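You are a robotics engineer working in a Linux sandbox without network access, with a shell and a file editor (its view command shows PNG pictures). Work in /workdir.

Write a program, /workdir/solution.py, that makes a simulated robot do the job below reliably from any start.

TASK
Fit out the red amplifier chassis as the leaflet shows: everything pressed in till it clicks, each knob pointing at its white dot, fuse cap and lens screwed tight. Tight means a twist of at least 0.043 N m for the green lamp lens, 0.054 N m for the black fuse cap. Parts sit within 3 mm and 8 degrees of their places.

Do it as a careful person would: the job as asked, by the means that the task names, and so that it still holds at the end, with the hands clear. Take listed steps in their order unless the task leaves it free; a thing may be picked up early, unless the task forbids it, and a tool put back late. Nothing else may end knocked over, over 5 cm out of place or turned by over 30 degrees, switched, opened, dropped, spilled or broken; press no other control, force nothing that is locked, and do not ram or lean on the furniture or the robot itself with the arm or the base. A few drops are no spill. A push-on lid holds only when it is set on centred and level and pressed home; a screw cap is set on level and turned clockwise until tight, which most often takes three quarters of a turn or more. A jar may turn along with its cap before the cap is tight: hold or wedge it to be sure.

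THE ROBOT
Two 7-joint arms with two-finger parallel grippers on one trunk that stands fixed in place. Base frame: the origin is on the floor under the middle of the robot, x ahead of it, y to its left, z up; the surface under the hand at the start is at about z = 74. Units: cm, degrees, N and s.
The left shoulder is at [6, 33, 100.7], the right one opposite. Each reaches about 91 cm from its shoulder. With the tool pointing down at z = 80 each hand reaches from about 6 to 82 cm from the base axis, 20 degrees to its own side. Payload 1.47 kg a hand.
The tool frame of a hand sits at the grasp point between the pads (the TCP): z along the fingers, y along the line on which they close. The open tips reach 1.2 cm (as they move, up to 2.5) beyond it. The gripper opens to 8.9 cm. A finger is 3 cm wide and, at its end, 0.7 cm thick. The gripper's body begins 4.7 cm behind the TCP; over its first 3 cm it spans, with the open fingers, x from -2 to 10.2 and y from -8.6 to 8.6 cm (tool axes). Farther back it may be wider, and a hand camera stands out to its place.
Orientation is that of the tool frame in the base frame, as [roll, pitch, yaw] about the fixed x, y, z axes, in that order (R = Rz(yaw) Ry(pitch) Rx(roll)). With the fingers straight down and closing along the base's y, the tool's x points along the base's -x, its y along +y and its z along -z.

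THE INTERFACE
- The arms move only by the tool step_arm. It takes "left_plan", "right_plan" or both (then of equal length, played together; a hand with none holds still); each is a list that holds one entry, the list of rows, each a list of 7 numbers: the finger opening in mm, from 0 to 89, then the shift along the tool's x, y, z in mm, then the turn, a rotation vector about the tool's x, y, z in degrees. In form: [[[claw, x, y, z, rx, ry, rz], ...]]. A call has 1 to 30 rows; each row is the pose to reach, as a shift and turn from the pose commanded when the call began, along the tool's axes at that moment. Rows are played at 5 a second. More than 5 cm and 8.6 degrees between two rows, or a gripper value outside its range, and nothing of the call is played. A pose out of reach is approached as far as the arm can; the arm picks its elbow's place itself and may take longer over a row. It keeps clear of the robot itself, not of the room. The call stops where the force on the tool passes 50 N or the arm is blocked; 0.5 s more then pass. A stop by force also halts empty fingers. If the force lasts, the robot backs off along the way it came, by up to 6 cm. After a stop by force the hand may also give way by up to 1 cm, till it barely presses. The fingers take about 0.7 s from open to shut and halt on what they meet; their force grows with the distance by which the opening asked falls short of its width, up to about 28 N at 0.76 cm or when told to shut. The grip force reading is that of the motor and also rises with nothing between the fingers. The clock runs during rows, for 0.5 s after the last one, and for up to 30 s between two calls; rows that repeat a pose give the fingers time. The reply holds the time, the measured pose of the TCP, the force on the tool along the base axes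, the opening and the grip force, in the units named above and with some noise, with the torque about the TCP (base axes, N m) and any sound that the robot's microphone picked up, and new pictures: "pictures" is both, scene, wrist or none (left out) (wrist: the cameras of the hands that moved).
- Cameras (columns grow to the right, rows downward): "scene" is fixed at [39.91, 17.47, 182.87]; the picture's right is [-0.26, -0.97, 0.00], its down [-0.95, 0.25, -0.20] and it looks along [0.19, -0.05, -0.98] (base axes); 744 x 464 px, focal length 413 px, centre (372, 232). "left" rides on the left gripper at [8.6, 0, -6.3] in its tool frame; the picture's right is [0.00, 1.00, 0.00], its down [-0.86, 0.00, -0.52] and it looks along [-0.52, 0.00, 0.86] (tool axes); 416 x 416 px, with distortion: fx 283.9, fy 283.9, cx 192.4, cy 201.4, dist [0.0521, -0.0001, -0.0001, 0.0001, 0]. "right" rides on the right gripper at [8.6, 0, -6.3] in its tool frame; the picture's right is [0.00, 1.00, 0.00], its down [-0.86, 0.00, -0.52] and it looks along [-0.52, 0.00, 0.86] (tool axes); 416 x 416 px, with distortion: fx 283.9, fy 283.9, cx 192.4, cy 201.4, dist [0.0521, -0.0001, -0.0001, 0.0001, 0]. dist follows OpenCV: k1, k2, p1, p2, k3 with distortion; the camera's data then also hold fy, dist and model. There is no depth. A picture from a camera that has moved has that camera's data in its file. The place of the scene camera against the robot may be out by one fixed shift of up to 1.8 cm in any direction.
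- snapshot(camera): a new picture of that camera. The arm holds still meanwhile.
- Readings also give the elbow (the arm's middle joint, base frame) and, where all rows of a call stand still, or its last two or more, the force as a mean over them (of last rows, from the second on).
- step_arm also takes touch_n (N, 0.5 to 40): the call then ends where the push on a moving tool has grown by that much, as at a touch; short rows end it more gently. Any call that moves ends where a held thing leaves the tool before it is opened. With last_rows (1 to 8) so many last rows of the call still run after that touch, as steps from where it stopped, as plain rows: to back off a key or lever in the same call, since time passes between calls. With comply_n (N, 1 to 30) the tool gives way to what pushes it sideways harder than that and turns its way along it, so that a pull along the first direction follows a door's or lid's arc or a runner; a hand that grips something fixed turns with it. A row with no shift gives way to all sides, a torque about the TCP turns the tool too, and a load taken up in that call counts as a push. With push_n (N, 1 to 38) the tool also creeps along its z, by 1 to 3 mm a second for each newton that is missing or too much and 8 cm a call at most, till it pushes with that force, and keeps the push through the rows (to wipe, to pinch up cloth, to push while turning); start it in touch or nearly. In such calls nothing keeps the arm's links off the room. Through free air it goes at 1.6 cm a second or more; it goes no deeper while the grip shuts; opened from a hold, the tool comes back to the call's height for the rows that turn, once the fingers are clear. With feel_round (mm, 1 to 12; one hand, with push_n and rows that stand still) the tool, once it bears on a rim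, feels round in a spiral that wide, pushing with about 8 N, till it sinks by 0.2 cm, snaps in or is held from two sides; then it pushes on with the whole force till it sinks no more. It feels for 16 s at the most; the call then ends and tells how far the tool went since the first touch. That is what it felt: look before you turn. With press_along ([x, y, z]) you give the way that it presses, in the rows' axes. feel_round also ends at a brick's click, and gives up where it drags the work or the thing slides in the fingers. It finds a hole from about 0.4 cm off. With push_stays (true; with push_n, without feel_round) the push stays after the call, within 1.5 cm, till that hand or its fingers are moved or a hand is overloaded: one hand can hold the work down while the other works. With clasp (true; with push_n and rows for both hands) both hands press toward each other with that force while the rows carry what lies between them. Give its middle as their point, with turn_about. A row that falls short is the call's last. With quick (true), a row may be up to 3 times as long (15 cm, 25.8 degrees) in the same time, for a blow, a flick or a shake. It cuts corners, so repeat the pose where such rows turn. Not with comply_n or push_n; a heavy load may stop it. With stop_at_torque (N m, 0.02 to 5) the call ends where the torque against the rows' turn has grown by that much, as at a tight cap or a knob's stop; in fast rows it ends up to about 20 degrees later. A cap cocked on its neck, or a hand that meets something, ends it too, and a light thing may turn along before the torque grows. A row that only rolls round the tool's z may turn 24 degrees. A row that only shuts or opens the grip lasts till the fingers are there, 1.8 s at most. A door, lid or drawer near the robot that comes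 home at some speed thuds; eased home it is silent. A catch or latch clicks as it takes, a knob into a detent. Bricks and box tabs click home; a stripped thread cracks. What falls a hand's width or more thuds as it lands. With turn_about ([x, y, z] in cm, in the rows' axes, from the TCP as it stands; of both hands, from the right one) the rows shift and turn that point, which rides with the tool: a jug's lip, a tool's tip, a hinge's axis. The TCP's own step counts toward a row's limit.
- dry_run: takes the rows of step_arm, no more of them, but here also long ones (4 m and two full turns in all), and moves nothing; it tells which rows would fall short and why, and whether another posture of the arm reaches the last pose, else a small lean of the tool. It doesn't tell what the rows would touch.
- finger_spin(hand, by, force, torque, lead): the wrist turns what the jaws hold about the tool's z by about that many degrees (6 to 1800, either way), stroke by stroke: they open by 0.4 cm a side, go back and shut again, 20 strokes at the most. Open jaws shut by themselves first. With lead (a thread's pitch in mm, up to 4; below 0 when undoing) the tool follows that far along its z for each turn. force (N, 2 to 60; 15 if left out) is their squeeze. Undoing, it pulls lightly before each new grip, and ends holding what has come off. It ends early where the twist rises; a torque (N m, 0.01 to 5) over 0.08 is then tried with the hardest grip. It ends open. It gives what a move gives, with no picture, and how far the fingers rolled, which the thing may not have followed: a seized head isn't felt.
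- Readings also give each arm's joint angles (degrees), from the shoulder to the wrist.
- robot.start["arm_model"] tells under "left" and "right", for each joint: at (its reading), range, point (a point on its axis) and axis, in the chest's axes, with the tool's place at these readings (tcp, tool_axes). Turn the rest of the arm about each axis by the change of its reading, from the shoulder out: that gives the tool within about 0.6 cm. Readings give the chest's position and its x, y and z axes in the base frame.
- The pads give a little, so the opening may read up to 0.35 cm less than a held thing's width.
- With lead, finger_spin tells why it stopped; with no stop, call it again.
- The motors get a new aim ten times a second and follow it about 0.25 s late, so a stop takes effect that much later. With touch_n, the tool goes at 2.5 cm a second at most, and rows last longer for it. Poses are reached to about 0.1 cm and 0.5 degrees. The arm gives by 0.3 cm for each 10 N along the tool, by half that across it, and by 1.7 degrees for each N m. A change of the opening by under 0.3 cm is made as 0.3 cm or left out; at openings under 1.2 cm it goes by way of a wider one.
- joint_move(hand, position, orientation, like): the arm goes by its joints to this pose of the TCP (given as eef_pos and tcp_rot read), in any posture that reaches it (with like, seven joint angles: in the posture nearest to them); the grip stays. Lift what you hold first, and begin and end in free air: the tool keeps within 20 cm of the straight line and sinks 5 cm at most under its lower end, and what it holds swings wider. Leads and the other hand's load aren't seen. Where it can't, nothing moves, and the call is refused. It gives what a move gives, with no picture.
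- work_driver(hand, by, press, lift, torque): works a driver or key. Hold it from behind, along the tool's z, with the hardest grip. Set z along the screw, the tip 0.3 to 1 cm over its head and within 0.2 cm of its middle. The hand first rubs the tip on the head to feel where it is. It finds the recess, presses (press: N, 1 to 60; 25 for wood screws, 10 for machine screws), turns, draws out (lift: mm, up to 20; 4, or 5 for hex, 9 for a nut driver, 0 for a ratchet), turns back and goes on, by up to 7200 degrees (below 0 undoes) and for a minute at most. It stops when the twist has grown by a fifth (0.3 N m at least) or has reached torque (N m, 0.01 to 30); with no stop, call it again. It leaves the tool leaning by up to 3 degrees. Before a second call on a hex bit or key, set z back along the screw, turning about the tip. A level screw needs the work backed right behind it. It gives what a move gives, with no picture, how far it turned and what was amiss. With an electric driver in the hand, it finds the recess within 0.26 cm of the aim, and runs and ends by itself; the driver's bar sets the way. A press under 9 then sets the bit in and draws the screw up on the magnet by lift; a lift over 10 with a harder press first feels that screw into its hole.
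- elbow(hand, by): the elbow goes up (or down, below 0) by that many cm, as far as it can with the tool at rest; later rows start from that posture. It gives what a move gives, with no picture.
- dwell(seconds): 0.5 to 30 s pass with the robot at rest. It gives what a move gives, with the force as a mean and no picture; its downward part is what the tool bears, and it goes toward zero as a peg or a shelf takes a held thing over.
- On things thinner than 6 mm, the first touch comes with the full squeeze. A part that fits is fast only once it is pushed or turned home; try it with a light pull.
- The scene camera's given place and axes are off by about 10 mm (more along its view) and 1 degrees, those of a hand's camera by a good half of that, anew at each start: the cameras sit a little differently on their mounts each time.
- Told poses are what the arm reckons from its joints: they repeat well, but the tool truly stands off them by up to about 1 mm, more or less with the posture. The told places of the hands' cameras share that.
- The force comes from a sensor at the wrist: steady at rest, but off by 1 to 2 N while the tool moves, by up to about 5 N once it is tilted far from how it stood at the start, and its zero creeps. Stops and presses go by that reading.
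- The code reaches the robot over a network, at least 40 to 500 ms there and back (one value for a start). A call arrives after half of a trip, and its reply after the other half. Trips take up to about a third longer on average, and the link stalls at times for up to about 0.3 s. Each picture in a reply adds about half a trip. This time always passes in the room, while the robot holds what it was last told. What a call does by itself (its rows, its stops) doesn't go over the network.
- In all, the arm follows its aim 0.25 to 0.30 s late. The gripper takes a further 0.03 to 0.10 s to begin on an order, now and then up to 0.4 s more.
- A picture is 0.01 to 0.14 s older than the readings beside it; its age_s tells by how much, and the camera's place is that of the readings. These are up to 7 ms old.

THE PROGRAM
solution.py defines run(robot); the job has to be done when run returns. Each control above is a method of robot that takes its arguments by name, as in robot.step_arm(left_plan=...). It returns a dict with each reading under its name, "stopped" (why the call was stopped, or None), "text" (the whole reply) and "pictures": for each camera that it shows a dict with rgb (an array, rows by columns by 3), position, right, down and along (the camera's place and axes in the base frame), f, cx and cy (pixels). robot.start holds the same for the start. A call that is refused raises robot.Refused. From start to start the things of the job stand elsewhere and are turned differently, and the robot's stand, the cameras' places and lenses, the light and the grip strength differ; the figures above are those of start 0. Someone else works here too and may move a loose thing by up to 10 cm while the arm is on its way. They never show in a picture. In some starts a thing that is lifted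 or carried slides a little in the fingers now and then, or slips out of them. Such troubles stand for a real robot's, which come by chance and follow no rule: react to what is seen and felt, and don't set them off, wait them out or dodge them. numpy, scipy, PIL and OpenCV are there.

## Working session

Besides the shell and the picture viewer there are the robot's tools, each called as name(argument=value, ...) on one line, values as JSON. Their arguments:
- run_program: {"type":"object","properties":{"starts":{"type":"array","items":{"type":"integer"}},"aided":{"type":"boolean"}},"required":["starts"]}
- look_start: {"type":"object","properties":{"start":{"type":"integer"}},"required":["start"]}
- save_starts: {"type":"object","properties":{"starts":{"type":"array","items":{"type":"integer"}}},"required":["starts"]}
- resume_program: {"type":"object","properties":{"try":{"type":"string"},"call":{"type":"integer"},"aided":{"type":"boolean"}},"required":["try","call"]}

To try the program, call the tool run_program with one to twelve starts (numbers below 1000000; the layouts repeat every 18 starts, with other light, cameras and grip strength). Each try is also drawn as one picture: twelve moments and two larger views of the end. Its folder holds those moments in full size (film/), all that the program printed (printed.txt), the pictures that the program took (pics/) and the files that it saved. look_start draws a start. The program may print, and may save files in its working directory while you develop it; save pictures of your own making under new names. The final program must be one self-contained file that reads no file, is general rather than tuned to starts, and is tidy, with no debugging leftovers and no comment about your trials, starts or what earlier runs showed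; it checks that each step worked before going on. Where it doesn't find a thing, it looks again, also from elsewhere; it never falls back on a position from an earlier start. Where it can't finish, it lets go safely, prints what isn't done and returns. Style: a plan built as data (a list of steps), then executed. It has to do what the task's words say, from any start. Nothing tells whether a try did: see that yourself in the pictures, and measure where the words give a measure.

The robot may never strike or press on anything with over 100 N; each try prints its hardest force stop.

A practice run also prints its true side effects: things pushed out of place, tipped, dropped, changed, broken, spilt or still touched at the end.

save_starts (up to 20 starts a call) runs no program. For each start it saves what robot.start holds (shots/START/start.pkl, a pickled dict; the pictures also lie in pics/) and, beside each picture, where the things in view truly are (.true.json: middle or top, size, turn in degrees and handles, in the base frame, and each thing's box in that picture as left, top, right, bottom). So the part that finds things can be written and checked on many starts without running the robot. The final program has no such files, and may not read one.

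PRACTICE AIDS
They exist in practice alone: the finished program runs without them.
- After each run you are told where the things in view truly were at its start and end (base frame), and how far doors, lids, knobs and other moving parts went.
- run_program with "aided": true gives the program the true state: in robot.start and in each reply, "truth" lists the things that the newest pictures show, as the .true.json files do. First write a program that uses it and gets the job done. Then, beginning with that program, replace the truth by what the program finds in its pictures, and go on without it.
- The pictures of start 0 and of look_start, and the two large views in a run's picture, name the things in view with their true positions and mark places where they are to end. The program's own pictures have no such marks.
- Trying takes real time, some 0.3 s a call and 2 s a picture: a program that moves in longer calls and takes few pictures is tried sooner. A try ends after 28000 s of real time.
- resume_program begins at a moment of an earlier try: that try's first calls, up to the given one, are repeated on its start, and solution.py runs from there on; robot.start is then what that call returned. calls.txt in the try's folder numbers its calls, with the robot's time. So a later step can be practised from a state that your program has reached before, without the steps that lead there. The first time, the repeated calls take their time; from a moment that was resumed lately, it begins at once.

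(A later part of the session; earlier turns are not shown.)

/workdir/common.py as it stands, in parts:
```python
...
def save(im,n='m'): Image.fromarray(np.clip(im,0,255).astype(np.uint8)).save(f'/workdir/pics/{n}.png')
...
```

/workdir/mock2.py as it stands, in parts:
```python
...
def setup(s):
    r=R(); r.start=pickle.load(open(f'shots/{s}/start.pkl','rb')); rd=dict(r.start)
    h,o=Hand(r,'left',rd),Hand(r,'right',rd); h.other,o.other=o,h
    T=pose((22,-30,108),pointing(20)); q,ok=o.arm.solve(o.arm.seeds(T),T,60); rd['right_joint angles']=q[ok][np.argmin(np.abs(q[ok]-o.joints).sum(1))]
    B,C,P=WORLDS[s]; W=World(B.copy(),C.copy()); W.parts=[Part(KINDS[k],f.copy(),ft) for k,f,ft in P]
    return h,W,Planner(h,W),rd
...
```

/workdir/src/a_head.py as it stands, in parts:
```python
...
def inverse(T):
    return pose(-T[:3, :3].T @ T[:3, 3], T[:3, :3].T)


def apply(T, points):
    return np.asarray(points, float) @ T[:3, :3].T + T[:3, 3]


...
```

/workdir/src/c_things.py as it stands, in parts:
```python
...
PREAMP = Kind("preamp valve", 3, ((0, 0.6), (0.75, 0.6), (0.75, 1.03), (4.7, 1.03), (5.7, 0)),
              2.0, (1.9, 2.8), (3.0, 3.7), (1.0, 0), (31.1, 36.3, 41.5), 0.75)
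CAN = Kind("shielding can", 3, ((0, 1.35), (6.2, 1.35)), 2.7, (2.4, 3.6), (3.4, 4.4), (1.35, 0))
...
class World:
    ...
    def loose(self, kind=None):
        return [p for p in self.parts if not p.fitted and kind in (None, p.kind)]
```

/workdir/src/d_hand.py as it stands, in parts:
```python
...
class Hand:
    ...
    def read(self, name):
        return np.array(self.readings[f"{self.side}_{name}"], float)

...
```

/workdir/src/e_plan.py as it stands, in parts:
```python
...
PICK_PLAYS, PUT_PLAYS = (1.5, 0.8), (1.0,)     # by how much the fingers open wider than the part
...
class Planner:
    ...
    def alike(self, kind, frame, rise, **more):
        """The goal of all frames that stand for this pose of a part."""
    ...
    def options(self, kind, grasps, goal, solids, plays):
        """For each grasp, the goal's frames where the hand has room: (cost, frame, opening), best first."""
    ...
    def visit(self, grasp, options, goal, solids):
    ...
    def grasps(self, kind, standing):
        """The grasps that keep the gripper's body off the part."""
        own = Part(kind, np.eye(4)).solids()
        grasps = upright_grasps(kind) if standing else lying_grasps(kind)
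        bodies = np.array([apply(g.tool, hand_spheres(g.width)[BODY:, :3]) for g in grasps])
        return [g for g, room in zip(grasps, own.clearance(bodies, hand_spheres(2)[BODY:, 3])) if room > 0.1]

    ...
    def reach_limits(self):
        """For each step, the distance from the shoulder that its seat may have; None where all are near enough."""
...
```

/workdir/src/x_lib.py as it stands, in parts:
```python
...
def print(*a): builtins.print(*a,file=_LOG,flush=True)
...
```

```bash
cd /workdir && cat src/f_view.py src/g_parts.py
```

```text
# ---------------------------------------------------------------- pictures

def blur(image, sigma):
    return cv2.GaussianBlur(image, (0, 0), sigma)


def ramp(value, zero, one):
    return np.clip((value - zero) / (one - zero), 0, 1)


def sample(image, pixels):
    """The image's values at any array of pixel positions; zero outside."""
    count = pixels.size // 2
    grid = np.resize(pixels.astype(np.float32), (count // 1024 + 1, 1024, 2))
    values = cv2.remap(image, grid, None, cv2.INTER_LINEAR) / np.float32(255 if image.dtype == np.uint8 else 1)
    return values.reshape(-1, *image.shape[2:])[:count].reshape(pixels.shape[:-1] + image.shape[2:])


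def packed(image):
    """An image of values from 0 to 1, in bytes."""
    return (image * np.float32(255)).astype(np.uint8)


def ring(radius, count, z=0.0):
    angles = np.arange(count) * 2 * np.pi / count
    return np.c_[radius * np.cos(angles), radius * np.sin(angles), np.full(count, z)]


def lattice(*axes):
    return np.stack(np.meshgrid(*axes, indexing="ij"), -1).reshape(-1, len(axes)).astype(float)


def nudged(frame, changes, pivot=(0, 0, 0)):
    """The frame after each of these level moves (x, y, turn about the upright through its point pivot)."""
    changes = np.atleast_2d(changes)
    centre = apply(frame, pivot)
    moves = np.tile(np.eye(4), (len(changes), 1, 1))
    moves[:, :3, :3] = Rotation.from_rotvec(np.outer(changes[:, 2], Z), degrees=True).as_matrix()
    moves[:, :3, 3] = centre - moves[:, :3, :3] @ centre + changes * (1, 1, 0)
    return moves @ frame


def settle(score, frame, shift, spin, rounds, pivot=(0, 0, 0)):
    """Climbs to the best frame nearby, on a grid that is halved in each round."""
    steps = np.arange(-2, 3)
    grid = lattice(steps * shift, steps * shift, steps * spin if spin else [0])
    for n in range(rounds):
        frames = nudged(frame, grid / 2 ** n, pivot)
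        scores = score(frames)
        frame = frames[np.argmax(scores)]
    return frame, scores.max()


class View:
    """A picture of a hand's camera; mount is how that camera really sits against its told place."""

    def __init__(self, picture, mount):
        self.told = pose(picture["position"], np.c_[picture["right"], picture["down"], picture["along"]])
        self.camera = self.told @ mount
        self.focal, self.bulge = picture["f"], picture["dist"][0]
        self.centre = np.array([picture["cx"], picture["cy"]])
        self.logs = np.log(np.asarray(picture["rgb"], np.float32) + 12)
        tint = self.logs - self.logs[..., 1:2]
        grey = (np.abs(tint).max(2) < 0.2) & (self.logs[..., 1] > 4.3)
        self.logs -= np.median(tint[grey], 0) if grey.sum() > 2000 else 0
        red, green, blue = np.moveaxis(blur(self.logs, 0.8), 2, 0)
        self.red = ramp(red - green, 0.45, 0.75) * ramp(green - blue, 0.55, 0.35)
        self.wood = ramp(red - blue, 0.15, 0.3) * ramp(red - green, 0.6, 0.45) * ramp(green - blue, 0.05, 0.15)
        soft = blur(self.logs[..., 1], 1.2)
        xx, xy, yy = (cv2.Sobel(soft, -1, a, 2 - a, scale=0.25) for a in (2, 1, 0))
        self.specks = np.tanh(np.maximum(-(xx + yy) / 2 - np.hypot((xx - yy) / 2, xy), 0) / 0.04)

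    def project(self, points, camera=None):
        camera = (self.camera if camera is None else camera).astype(points.dtype)
        local = (points - camera[:3, 3]) @ camera[:3, :3]
        flat = local[..., :2] / np.maximum(local[..., 2:], 1e-3)
        spread = np.minimum(flat[..., :1] ** 2 + flat[..., 1:] ** 2, 4)
        return np.clip(flat * (1 + self.bulge * spread) * self.focal + self.centre.astype(points.dtype), -3000, 3000)

    def read(self, image, frames, points):
        """The image's values at these points of each frame."""
        return sample(image, self.project(carried(frames, points)))

    def trace(self, pixels, height):
        """The points at this height that the pixels show."""
        flat = seen = (np.asarray(pixels, float) - self.centre) / self.focal
        for _ in range(3):
            flat = seen / (1 + self.bulge * (flat ** 2).sum(-1, keepdims=True))
        rays = np.c_[flat, np.ones(len(flat))] @ self.camera[:3, :3].T
        return self.camera[:3, 3] + rays * (height - self.camera[2, 3]) / np.minimum(rays[:, 2:], -0.01)


# ---------------------------------------------------------------- finding the chassis and the rack

def chassis_pattern():
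    """Points of the chassis with their weights: plus where it is red, minus where it is not."""
    deck = lattice(np.linspace(-21.3, 21.3, 29), np.linspace(-9.3, 9.3, 13), [DECK])
    deck = deck[World(np.eye(4), np.eye(4)).bare_chassis().clearance(deck[:, None] + Z, np.zeros(1)) > 0.99]
    around = np.r_[lattice((-22.7, 22.7), np.linspace(-9, 9, 13), [DECK]), lattice(np.linspace(-21, 21, 29), (-10.7, 10.7), [DECK])]
    posts = [ring(1.2, 6, 7.1) + (*at, 0) for at in OCTALS] + [ring(0.7, 6, 6.7) + (x, VALVE_ROW, 0) for x in PREAMPS]
    posts += [lattice(np.linspace(10, 17.4, 6), (6.5, 8), [11]), lattice(np.linspace(-5, 0.4, 6), (6.5, 8), [9.8])]
    groups = [(deck, 1.0), (around, -0.3), (np.concatenate(posts), -0.7)]
    return np.concatenate([np.c_[points, np.full(len(points), weight / len(points))] for points, weight in groups])


def rack_pattern():
    """Points of the rack with their weights: plus where it is wood, minus where it is not."""
    (left, start, _), (right, end, _) = RACK
    top = lattice((left + 0.4, right - 0.4), np.linspace(start + 0.4, end - 0.4, 30), [RACK_TOP])
    ends = lattice(np.linspace(-1.4, 1.4, 6), (start + 0.4, end - 0.4), [RACK_TOP])
    around = lattice((left - 0.7, right + 0.7), np.linspace(start, end, 20), [RACK_TOP])
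    beyond = lattice(np.linspace(-1.4, 1.4, 6), (start - 0.7, end + 0.7), [RACK_TOP])
    holes = np.concatenate([ring(0.3, 4, RACK_TOP) + (0, y, 0) for kind in KINDS for y in kind.holes])
    groups = [(top, 0.85), (ends, 0.15), (around, -0.35), (beyond, -0.15), (holes, -0.5)]
    return np.concatenate([np.c_[points, np.full(len(points), weight / len(points))] for points, weight in groups])


def find_pattern(view, image, pattern, height, yaws):
    """The frame on the bench where the pattern fits the image's largest patches best, and how well."""
    count, _, stats, centres = cv2.connectedComponentsWithStats((blur(image, 2) > 0.3).astype(np.uint8))
    middle = np.r_[pattern[:, :2].mean(0), 0]
    best, soft = (None, 0.0), blur(image, 2.5)
    for n in 1 + np.argsort(-stats[1:count, cv2.CC_STAT_AREA])[:2]:
        at = view.trace([centres[n]], height + pattern[0, 2])[0]
        steps = np.arange(-12, 12.1, 1.5)
        frames = nudged(pose((*(at - middle)[:2], height)), lattice(steps, steps, yaws), middle)
        scores = view.read(soft, frames, pattern) @ pattern[:, 3]
        for k in np.argsort(-scores)[:6]:
            found = settle(lambda f: view.read(image, f, pattern) @ pattern[:, 3], frames[k], 0.6, 1.5, 4, middle)
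            best = max(best, found, key=lambda b: b[1])
    return best


DIAL = np.r_[[1.95 * level(90 + a) for a in np.linspace(-135, 135, 11) if a], [2.36 * Y]]
DOTS = np.concatenate([DIAL + (x, CONTROL_ROW, DECK) for x in SHAFTS])


def spot_dots(view, chassis, reach):
    """The dots of the dials that the view shows, and their pixels, with the chassis up to reach from this frame."""
    steps, soft = np.arange(-reach, reach + 0.01, 0.15), blur(view.specks, 1.3)
    frames = nudged(chassis, lattice(steps, steps, np.linspace(-1, 1, 5) * reach), DOTS.mean(0))
    frames = np.concatenate([pose(lift * reach * Z) @ frames for lift in (-0.35, 0, 0.35)])
    best = frames[np.argmax(view.read(soft, frames, DOTS).sum(1))]
    expected = []
    for dial in np.split(DOTS, len(SHAFTS)):
        frame = settle(lambda f: view.read(view.specks, f, dial).sum(1), best, 0.1, 0, 3)[0]
        expected.append(view.project(apply(frame, dial)))
    expected = pixels = np.concatenate(expected)
    window = lattice(np.arange(-2, 2.1, 0.5), np.arange(-2, 2.1, 0.5))
    for _ in range(3):
        weights = sample(view.specks, pixels[:, None] + window) ** 2 + 1e-9
        pixels = pixels + weights @ window / weights.sum(1, keepdims=True)
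    seen = (sample(view.specks, pixels) > 0.25) & (np.linalg.norm(pixels - expected, axis=1) < 1.5)
    seen &= np.repeat(seen.reshape(len(SHAFTS), -1).sum(1) >= 6, len(DIAL))
    return DOTS[seen], pixels[seen]


def fit_dots(views, chassis, mount, reach, calibrate=False):
    """The chassis's frame, and on request the camera's mount, that explain the dots best; None if too few show."""
    sights = [(view, *spot_dots(view, chassis, reach)) for view in views]
    sights = [sight for sight in sights if len(sight[1]) >= 16]
    if len(sights) < (5 if calibrate else 1):
        return None
    free = 1.0 if calibrate else 1e-4
    spread = np.r_[50, 50, 50, 0.1 * free, np.full(6, free), np.full(3 * len(sights), 0.03)]

    def unpack(v):
        return shifted(nudged(chassis, v[:3])[0], v[3] * Z), mount @ pose(v[4:7], turn(v[7:10], 1))

    def misses(v):
        frame, seat = unpack(v)
        out = [(view.project(apply(frame, dots), shifted(view.told @ seat, slack)) - pixels).ravel()
               for (view, dots, pixels), slack in zip(sights, v[10:].reshape(-1, 3))]
        return np.concatenate(out)

    def costs(v):
        miss = misses(v * spread)
        return np.r_[np.sign(miss) * np.sqrt(np.log1p(miss ** 2)), v]

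    v = least_squares(costs, np.zeros(len(spread))).x * spread
    return unpack(v) if np.median(np.abs(misses(v))) < 0.3 + reach / 2 else None


# ---------------------------------------------------------------- finding the parts

class Scan(View):
    """A view with its colours taken against the bench top, its edges, and what the hand hides."""

    def __init__(self, picture, mount, world, tool, spheres, on_chassis=False):
        super().__init__(picture, mount)
        rows, columns = self.red.shape
        pixels = lattice(np.arange(rows), np.arange(columns))[:, ::-1]
        ground = self.trace(pixels, world.bench[2, 3])
        self.rays = (ground - self.camera[:3, 3]).reshape(rows, columns, 3).astype(np.float32)
        hand = np.zeros((rows, columns), np.uint8)
        centres = apply(tool, spheres[:, :3])
        for at, depth, radius in zip(self.project(centres), apply(inverse(self.camera), centres)[:, 2], spheres[:, 3]):
            if depth > 4:
                cv2.circle(hand, tuple(int(a) for a in at), int((radius + 0.35) * self.focal / depth), 1, -1)
        self.free = hand == 0
        self.free[:3] = self.free[-3:] = self.free[:, :3] = self.free[:, -3:] = False
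        built = [(T, half + 0.25) for T, half in world.bare_chassis().boxes]
        built += [box((-w, -w, 0), (w, w, p.kind.length), p.frame) for p in world.parts if p.fitted for w in [p.kind.width / 2]]
        self.open = self.free if on_chassis else self.free & ~self.covers(Solids(built))
        x, y, _ = apply(inverse(world.bench), ground).T.reshape(3, rows, columns)
        bare = self.open & (x > BENCH[0][0]) & (x < 36) & (y > BENCH[0][1]) & (y < BENCH[1][1])
        self.tone = self.logs - self.backdrop(bare & ~self.covers(Solids([box(*RACK, world.bench)])))
        fine, broad = (np.array([cv2.Sobel(blur(self.logs, sigma), -1, 1 - n, n, scale=0.125) for n in (0, 1)]) for sigma in (0.9, 3.5))
        steep, gentle = (np.sqrt((gradient ** 2).sum(0).mean(2)) + 1e-6 for gradient in (fine, broad))
        strength = np.maximum(steep - gentle, 0)
        dx, dy = fine * (strength / steep)[..., None]
        crest = cv2.dilate(strength, np.ones((3, 3), np.uint8))
        edges = np.dstack([(dx * dx - dy * dy).mean(2), (2 * dx * dy).mean(2)]) / (crest ** 2 + 0.011 ** 2)[..., None]
        slopes = np.dstack([dx.mean(2), dy.mean(2)]) / (crest + 0.008)[..., None]
        red, green, blue = np.moveaxis(blur(self.tone, 0.7), 2, 0)
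        light, plain = (red + green + blue) / 3, ramp(np.abs(red - blue), 0.35, 0.2)
        paints = {"blue": ramp(blue - red, 0.45, 0.7), "orange": ramp(red - green, 0.35, 0.5) * ramp(green - blue, 0.2, 0.4),
                  "green": ramp(green - red, 0.2, 0.5) * ramp(green - blue, 0.1, 0.3),
                  "black": ramp(light, -0.25, -0.6) * plain, "dark": ramp(light, -0.08, -0.3) * plain,
                  "smoke": ramp(light, -0.08, -0.25) * ramp(light, -1.0, -0.7) * plain,
                  "bright": ramp(light, 0.0, 0.2) * plain, "dull": 1 - ramp(light, 0.0, 0.15) * plain,
                  "clear": np.maximum(ramp(light, -0.45, -0.2), 1 - plain),
                  "metal": ramp(cv2.dilate(light, np.ones((9, 9), np.uint8)), 0.0, 0.25) * plain,
                  "pale": ramp(light, -0.5, -0.2) * plain, "line": ramp(blur(light, 2) - light, -0.02, 0.06),
                  "pins": ramp(blur(strength, 1.5), 0.008, 0.03) * plain}
        self.sharp = {name: packed(image) for name, image in paints.items()} | {"edge": edges, "slope": slopes}
        self.open = packed(self.open)
        del self.rays
        self.soft = {name: blur(image, 1.5) for name, image in self.sharp.items()}

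    def marked(self, name, frames, rows, rough=False):
        """The values of a map at these marks of each frame, and how far each is in sight."""
        pixels = self.project(carried(frames, rows))
        values = sample((self.soft if rough else self.sharp)[name], pixels)
        if values.ndim == 3:
            u, v = np.moveaxis(unit(self.project(carried(frames, rows[:, :3] + 0.05 * rows[:, 6:])) - pixels + 1e-6), 2, 0)
            a, b = (v * v - u * u, -2 * u * v) if name == "edge" else (2 * u, 2 * v)
            values = a * values[..., 0] + b * values[..., 1]
        return values, sample(self.open, pixels)

    def covers(self, solids):
        """The pixels whose line of sight meets one of the solids."""
        hit = np.zeros(self.red.shape, bool)
        for T, half in solids.boxes + [(T, np.array([r, r, h])) for T, r, h in solids.cylinders]:
            eye = apply(inverse(T), self.camera[:3, 3])
            slopes = 1 / (np.moveaxis(self.rays @ T[:3, :3].astype(np.float32), 2, 0) + 1e-9)
            ends = [[float(s * h - e) * slope for h, e, slope in zip(half, eye, slopes)] for s in (-1, 1)]
            hit |= np.maximum(np.minimum(*ends).max(0), 0) < np.maximum(*ends).min(0)
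        return hit

    def backdrop(self, bare):
        """The colour that the empty bench top would have at each pixel."""
        logs, bare = self.logs[::4, ::4], bare[::4, ::4] & (np.ptp(self.logs[::4, ::4], axis=2) < 0.12)
        guess = np.full_like(logs, np.median(logs[bare]) if bare.sum() > 50 else 5.0)
        for sigma, below, above in ((20, 0.5, 0.3), (10, 0.25, 0.15), (6, 0.15, 0.1), (4, 0.12, 0.08)):
            step = (logs - guess).mean(2)
            weights = (bare & (step > -below) & (step < above)).astype(np.float32)[..., None]
            guess = (blur(logs * weights, sigma) + 0.03 * guess) / (blur(weights, sigma)[..., None] + 0.03)
        return cv2.resize(guess, self.red.shape[::-1])


# What the round parts look like. Bands: paint, then height and radius of either end. Faces: paint, height, radius, way.
BANDS = {
    CAPACITOR: (("pins", 0, 0.9, 1.1, 0.9), ("black", 1.1, 1.55, 1.9, 1.55), ("blue", 1.9, 1.72, 7.3, 1.72)),
    RECTIFIER: (("pins", 0, 0.9, 1.1, 0.9), ("orange", 1.1, 1.65, 3.3, 1.65), ("smoke", 4.2, 0.75, 8.6, 0.75),
                ("dark", 9.6, 1.1, 10.3, 0.5)),
    OUTPUT: (("pins", 0, 0.9, 1.1, 0.9), ("black", 1.1, 1.6, 3.2, 1.6), ("smoke", 4.05, 0.72, 6.85, 0.72),
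             ("dark", 7.55, 1.4, 8.45, 0.7)),
    PREAMP: (("pins", 0, 0.65, 0.8, 0.65), ("glass", 1.1, 1.07, 4.6, 1.07), ("smoke", 1.6, 0.48, 4.0, 0.48),
             ("dark", 4.75, 1.0, 5.5, 0.3)),
    CAN: (("metal", 0, 1.35, 6.2, 1.35),),
    FUSE: (("bright", 0, 0.32, 3.2, 0.32),),
    LENS: (("glass", 0, 1.0, 0.7, 1.0),),
    CAP: (("black", 0, 1.02, 2.4, 0.98),),
}
FACES = {
    CAPACITOR: (("pale", 7.3, 1.4, 1), ("glass", 7.3, 1.72, 1)), RECTIFIER: (("dark", 9.6, 1.1, 1),), OUTPUT: (("dark", 7.55, 1.4, 1),),
    PREAMP: (("dark", 4.75, 1.0, 1),), CAN: (("pale", 6.2, 1.35, 1), ("dark", 6.2, 0.55, 1), ("glass", 0, 1.3, -1)),
    FUSE: (("bright", 3.2, 0.32, 1),), LENS: (("green", 0.9, 0.8, 1), ("glass", 0.7, 1.0, 1)), CAP: (("dark", 2.4, 0.95, 1),),
}
KEY_PAINT = {CAPACITOR: "blue", RECTIFIER: "smoke", OUTPUT: "smoke", PREAMP: "smoke", CAP: "black", CAN: "metal"}
BLADE = np.array([(-0.6, -1.27), (0.6, -1.27), (0.57, 0.25), (0.1, 1.8), (-0.1, 1.8), (-0.57, 0.25)])


def marks(kind):
    """Sample points of a part whose x faces the camera: by paint, rows of point, outward normal and tangent."""
    out = {"edge": np.zeros((0, 9))}

    def add(paint, points, normal, tangents=(0, 0, 0)):
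        rows = np.concatenate(np.broadcast_arrays(np.array(points, float), normal, tangents), 1)
        out[paint] = np.r_[out.get(paint, np.zeros((0, 9))), rows].astype(np.float32)

    if kind is KNOB:
        corners = np.c_[BLADE, np.full(len(BLADE), kind.length)]
        for a, b in zip(corners, np.roll(corners, -1, 0)):
            count = int(np.linalg.norm(b - a) / 0.3) + 1
            add("edge", a + np.outer(np.arange(0.5, count) / count, b - a), Z, unit(b - a))
        add("bright", np.r_[lattice((-0.35, 0, 0.35), (-1, -0.6, -0.2), [2]), lattice((-0.3, 0.3), (0.2, 0.7), [2])], Z)
        add("line", lattice([0], (0.2, 0.5, 0.8, 1.1), [2]), Z)
        add("dull", np.r_[lattice((-0.4, 0.4), [-1.9], [2]), lattice((-1.2, 1.2), (-1.2, 1.2), [2]), [(0, 2.4, 2)]], Z)
        return out
    front = np.array([level(a) for a in (-50, -17, 17, 50)])
    for paint, low, first, high, last in BANDS[kind]:
        count = int((high - low) / 0.7) + 2
        for share in np.arange(0.5, count) / count:
            z, radius = low + share * (high - low), first + share * (last - first)
            if paint != "glass":
                add(paint, front * radius * 0.85 + z * Z, X)
            if paint != "pins":
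                add("edge", np.array([-Y, Y]) * radius + z * Z, X, unit([(0, s * (last - first), high - low) for s in (-1, 1)]))
            if paint in ("smoke", "black"):
                add("slope", np.array([-Y, Y]) * radius + z * Z, X, [-Y, Y])
        for z, radius in {"glass": (), "pins": (), "dark": ((low, first),)}.get(paint, ((low, first), (high, last))):
            add("edge", front * radius + z * Z, X, np.cross(Z, front))
    around = "dull" if kind in (CAN, FUSE) else "clear"
    add(around, lattice([0], np.array([-1, 1]) * (kind.width / 2 + 0.4), np.linspace(0.3, kind.length - 0.3, 4)), X)
    add(around, lattice([0], [0], (-1.1, -0.7, kind.length + 0.7, kind.length + 1.1)), X)
    for paint, z, radius, way in FACES[kind]:
        if paint != "glass":
            add(paint, ring(0.7 * radius, 12, z), way * Z)
        add("edge", ring(radius, 12, z), way * Z, np.cross(Z, ring(1, 12)))
    return out


MARKS = {kind: marks(kind) for kind in KINDS}


def likeness(kind, frames, scans, rough=False, detail=False):
    """How well each frame of a part of this kind matches the scans, from 0 to 1."""
    sums, best_shown = np.zeros((2, len(MARKS[kind]), len(frames))), np.zeros(len(frames))
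    for scan in scans:
        shown = sample(scan.open, scan.project(carried(frames, kind.spheres))).mean(1)
        best_shown = np.maximum(best_shown, shown)
        some = np.flatnonzero(shown > 0.4)
        if not len(some):
            continue
        F = frames[some].astype(np.float32)
        eye = unit(scan.camera[:3, 3] - F[:, :3, 3] - F[:, :3, 2] * kind.length / 2)
        if kind is not KNOB:
            F[:, :3, 1] = unit(np.cross(F[:, :3, 2], eye) + 1e-6 * F[:, :3, 1])
            F[:, :3, 0] = np.cross(F[:, :3, 1], F[:, :3, 2])
        facing = (eye[:, None] @ F[:, :3, :3])[:, 0].astype(np.float32)
        for n, (paint, rows) in enumerate(MARKS[kind].items()):
            values, weights = scan.marked(paint, F, rows, rough)
            weights = weights * np.clip(facing @ rows[:, 3:6].T, 0, 1) * shown[some, None] ** 3
            weights *= rows[:, 2] >= np.where(F[:, 2:3, 2] > 0.8, kind.pins, -9)
            sums[:, n, some] += (weights * values).sum(1), weights.sum(1)
    if detail:
        return dict(zip(MARKS[kind], (sums[0] / (sums[1] + 1e-6))[:, 0].round(2).tolist()))
    edge, seen = sums[:, 0]
    paint, shown = sums[:, 1:]
    weights = shown / (shown + 3) + 1e-6
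    colour = np.exp((weights * np.log(0.05 + 0.95 * np.clip(paint / (shown + 1e-3), 0, 1))).sum(0) / weights.sum(0))
    return np.sqrt(np.maximum(edge / (seen + 3), 0) * colour * best_shown)


def candidates(kind, places, yaws):
    """Frames in which a loose part may rest with its middle over these places; with no yaws, those of a round one upright."""
    rests = [pose(R=turn(Z, yaw)) if kind is KNOB else lying(kind, np.zeros(3), yaw) for yaw in yaws if kind is not LENS]
    rests += [np.eye(4)] if kind not in (KNOB, FUSE) and not len(yaws) else []
    frames = np.tile(np.reshape(rests, (-1, 4, 4)), (len(places), 1, 1, 1))
    frames[..., :3, 3] += places[:, None]
    return frames.reshape(-1, 4, 4)


def polish(kind, frame, scans):
    """The best frame near this one, and its likeness."""
    spin = 0 if kind is not KNOB and frame[2, 2] > 0.8 else 20 / max(kind.length, 4)
    return settle(lambda f: likeness(kind, f, scans), frame, 0.16, spin, 4, (0, 0, kind.length / 2))


def has_room(kind, frames, solids, overlap=0.35):
    """Whether a part in each of these frames keeps out of the solids."""
    return solids.clearance(carried(frames, kind.spheres), kind.spheres[:, 3]) > -overlap


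def search(kind, world, scans, places, count):
    """The best matches for a loose part of this kind over these places and in the rack: (likeness, part)."""
    lifted = places + (kind.rest or (kind.length,))[0] * Z
    seen = np.array([sample(scan.open, scan.project(lifted)) for scan in scans])
    keyed = np.array([sample(scan.soft[KEY_PAINT.get(kind, "bright")], scan.project(lifted)) for scan in scans])
    keyed = (keyed * seen).sum(0) > 0.4 * seen.sum(0) + 0.1
    frames = np.r_[candidates(kind, places[keyed], np.arange(0, 360, 10)), candidates(kind, places, ())]
    fixed = Solids([box(*RACK, world.bench)] + world.bare_chassis().boxes[:1])
    frames = frames[has_room(kind, frames, fixed, 0.5)]
    scores = np.concatenate([likeness(kind, chunk, scans, True) for chunk in np.array_split(frames, len(frames) // 4000 + 1)])
    middles, found = carried(frames, kind.length / 2 * Z[None])[:, 0], []
    while len(found) < count and len(frames) and scores.max() > 0.15:
        best = np.argmax(scores)
        frame, score = polish(kind, frames[best], scans)
        found.append((score * has_room(kind, frame[None], fixed)[0], Part(kind, frame)))
        alike = (frames[:, :3, 1:3] * frames[best, :3, 1:3]).sum(1)[:, 0 if kind is KNOB else 1] > 0.85
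        scores[alike & (np.linalg.norm(middles - middles[best], axis=1) < 1.2)] = 0
    for hole in world.holes(kind):
        frame, score = polish(kind, hole, scans)
        found.append((score, Part(kind, frame)))
    return sorted(found, key=lambda match: -match[0])


# The likeness that a part mostly reaches where it really is: lying, and standing.
USUAL = {CAPACITOR: (0.62, 0.53), RECTIFIER: (0.5, 0.39), OUTPUT: (0.55, 0.39), PREAMP: (0.55, 0.42), CAN: (0.6, 0.61),
         FUSE: (0.68, 0.58), LENS: (0.58, 0.58), CAP: (0.68, 0.66), KNOB: (0.75, 0.75)}


def find_parts(world, scans):
    """The loose parts that explain the scans best, no more of a kind than are still to be fitted."""
    places = apply(world.bench, lattice(np.arange(BENCH[0][0], 36, 0.5), np.arange(BENCH[0][1], BENCH[1][1], 0.5), [0]))
    due = {kind: kind.count - sum(p.fitted and p.kind is kind for p in world.parts) for kind in KINDS}
    matches = [(score / USUAL[kind][int(part.stands)], part) for kind in KINDS if due[kind]
               for score, part in search(kind, world, scans, places, 3 * due[kind] + 5)]
    parts = []
    for belief, part in sorted(matches, key=lambda match: -match[0]):
        taken = sum((other.solids() for other in parts), Solids())
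        if belief > 0.7 and due[part.kind] and has_room(part.kind, part.frame[None], taken, min(0.6, part.kind.width / 2))[0]:
            part.belief = belief  #L
            due[part.kind] -= 1
            parts.append(part)
    log('   found', len(parts), 'weakest', [(p.kind.name, round(float(p.belief), 2), off(p)) for p in parts[-2:]])  #L
    return parts


def rim(centre, radius, count=16):
    """Edge marks round a level circle."""
    return np.c_[ring(radius, count) + centre, np.zeros((count, 3)), np.cross(Z, ring(1, count))]


def border(low, high, spacing=1.5):
    """Edge marks round the top of a box."""
    (a, b, _), (c, d, z) = low, high
    sides = [(lattice((a, c), np.arange(b + 0.5, d, spacing), [z]), Y), (lattice(np.arange(a + 0.5, c, 0.5), (b, d), [z]), X)]
    return np.concatenate([np.c_[points, 0 * points, 0 * points + way] for points, way in sides])


RACK_EDGES = np.concatenate([border(*RACK)] + [rim((0, y, RACK_TOP), kind.outline[0][1] + 0.11, 12)
                                               for kind in KINDS if kind is not FUSE for y in kind.holes])


def fit_edges(edges, frame, scans, reach):
    """The frame nearby where these edge marks lie best on the scans' edges."""
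    def score(frames, rough):
        return sum(np.prod(scan.marked("edge", frames, edges, rough), 0).sum(1) for scan in scans)

    middle = edges[:, :3].mean(0)
    frame = settle(lambda f: score(f, True), frame, reach / 3, reach / 2, 2, middle)[0]
    return settle(lambda f: score(f, False), frame, 0.06, 0.15, 3, middle)[0]


def closed_end(scan, centre, outward):
    """Above zero where a can's end at this place shows the small hole of its top, below zero where it is open."""
    def darkness(frames, *radii):
        return np.mean([scan.read(scan.tone.mean(2), frames, ring(radius, 12)).mean(1) for radius in radii], 0)

    frames = np.array([shifted(along(centre, outward), d * outward) for d in np.linspace(-0.3, 0.3, 7)])
    core = darkness(frames, 0.1, 0.3)
    small, large = darkness(frames, 0.75, 0.95) - core, darkness(frames, 1.3) - darkness(frames, 0.8, 1.0)
    return small.max() - 0.15 - large.max()
```

```bash
cd /workdir && OMP_NUM_THREADS=1 python3 draw.py 1 2 9 7 16 3 && python3 -c "
from PIL import Image; im=Image.open('pics/m.png'); print(im.size); im.resize((int(im.width*1.3),int(im.height*1.3)),Image.LANCZOS).save('pics/m.png')"; cat dbg.py
```

```text
(957, 420)
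from mock2 import *
def advance(s,n):
    h,W,PL,rd=setup(s)
    for step in PLAN[:n]:
        p=sorted(W.loose(step.kind),key=lambda p:not p.stands)[0]; p.frame=W.seat(step); p.fitted=True
    return h,W,PL,rd
def why(PL,part,goal):
    solids=PL.world.solids((part,)); source=Goal(PL.turned(part.kind,part.frame),5.0); out=[]
    for g in PL.grasps(part.kind,part.stands):
        a=PL.options(part.kind,g,source,solids,PICK_PLAYS); b=PL.options(part.kind,g,goal,solids,PUT_PLAYS) if goal.frames else []
        out.append(f"{g.lean}:{len(a)}{'+' if a and PL.visit(g,a,source,solids) else ''}/{len(b)}{'+' if b and PL.visit(g,b,goal,solids) else ''}")
    print(*out)
if __name__=='__main__':
    h,W,PL,rd=advance(3,3); p=W.loose(OUTPUT)[0]; m=PL.transfer(p,PL.free_places(p,False)); p.frame=m.put.frame; print(apply(inverse(W.bench),p.middle),p.frame[:3,2])
    why(PL,p,PL.seats(PLAN[3])[0]); why(PL,p,PL.free_places(p,True))
    h,W,PL,rd=advance(1,0); p=W.loose(CAPACITOR)[0]; why(PL,p,PL.free_places(p,False))
```

View /workdir/pics/m.png

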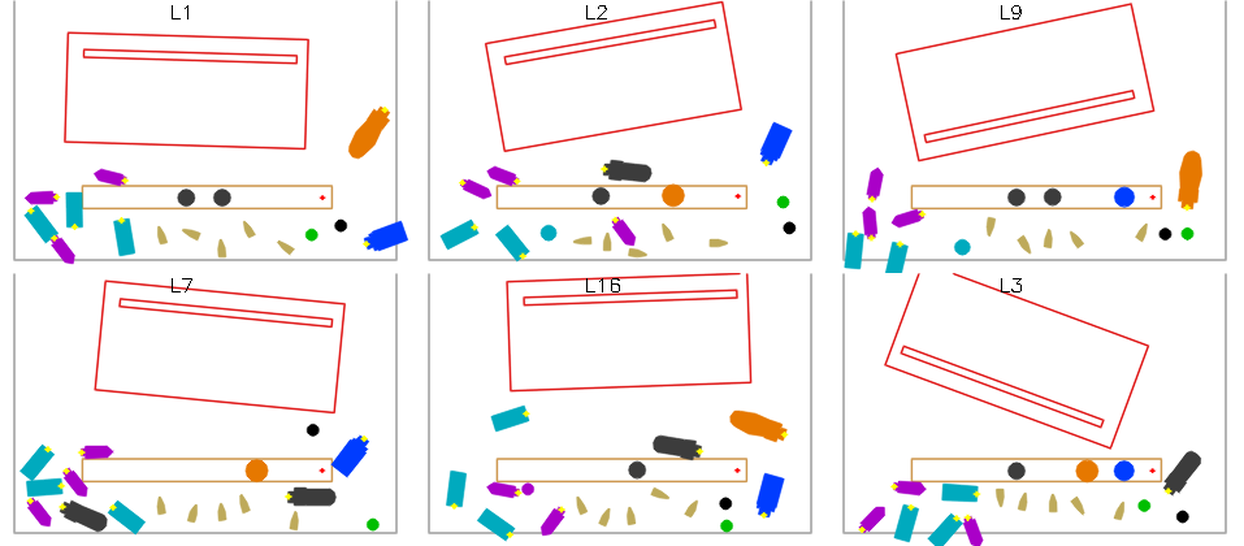

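```bash
cd /workdir && cat > dbg.py <<'E'
from mock2 import *
def picks(PL,part,without=()):
    solids=PL.world.solids((part,*without)); src=PL.alike(part.kind,part.frame,5.0); gs=PL.grasps(part.kind,part.stands)
    o=PL.options(part.kind,gs,src,solids,PICK_PLAYS); a=[(g,f) for g,f in zip(gs,o) if f]
    v=[g for g,f in a if PL.visit(g,f,src,solids)]
    return f"opt {len(a)} (E {sum(g.width!=part.kind.width for g,f in a)}) visit {len(v)}"
if __name__=='__main__':
  for s,k in ((2,PREAMP),(1,PREAMP),(9,CAN)):
    h,W,PL,rd=setup(s)
    for p in W.loose(k):
        F=inverse(W.bench)@p.frame
        print(s,F[:2,3],apply(F,(0,0,k.length))[:2],picks(PL,p),'| alone',picks(PL,p,W.loose()))
E
OMP_NUM_THREADS=1 python3 dbg.py
python3 - <<'E'
import os; os.chdir('/workdir')
exec(open('mock2.py').read().split("if __name__")[0])
log=lambda *a:print(*a)
for s in (1,2,7,16):
    h,W,PL,rd=setup(s); PL.reach_limits()
E
```

```text
2 [-4.17 22.34] [-8.83 19.06] opt 60 (E 0) visit 60 | alone opt 94 (E 10) visit 94
2 [ 2.63 50.37] [ 0.25 45.19] opt 40 (E 0) visit 36 | alone opt 49 (E 0) visit 45
2 [ 2.93 40.35] [ 4.83 45.73] opt 0 (E 0) visit 0 | alone opt 0 (E 0) visit 0
1 [ 0.03 48.75] [-0.19 54.45] opt 2 (E 0) visit 2 | alone opt 11 (E 0) visit 11
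1 [-7.49 49.18] [-12.07  45.78] opt 81 (E 0) visit 76 | alone opt 94 (E 12) visit 88
1 [ 3.04 36.2 ] [ 4.28 41.76] opt 2 (E 2) visit 2 | alone opt 2 (E 2) visit 2
9 [-6.69 54.28] [-12.87  54.88] opt 0 (E 0) visit 0 | alone opt 0 (E 0) visit 0
9 [-9.16 34.74] [-9.16 34.74] opt 32 (E 0) visit 32 | alone opt 32 (E 0) visit 32
9 [-8.62 46.15] [-14.66  47.53] opt 136 (E 10) visit 136 | alone opt 136 (E 10) visit 136
needs [-0.4 -0.4 -0.4 -0.4 -0.4 -0.4 -0.4 -0.4 -0.4 -0.4 -0.4  0.6 -0.4 -0.4 -0.4 -0.4 -0.4 -0.4]
needs [-0.4 -0.4 -0.4 -0.4  2.6 -0.4 -0.4  0.6 -0.4 -0.4  1.6 11.6  2.6 14.6 10.6  8.6  8.6  3.6]
needs [-0.4 -0.4 -0.4 -0.4 -0.4 -0.4 -0.4 -0.4 -0.4 -0.4  2.6  9.6  2.6  4.6  2.6  1.6  3.6 -0.4]
needs [-0.4 -0.4 -0.4 -0.4 -0.4 -0.4 -0.4 -0.4 -0.4 -0.4  3.6 10.6  7.6  6.6  4.6  3.6  4.6  0.6]
```

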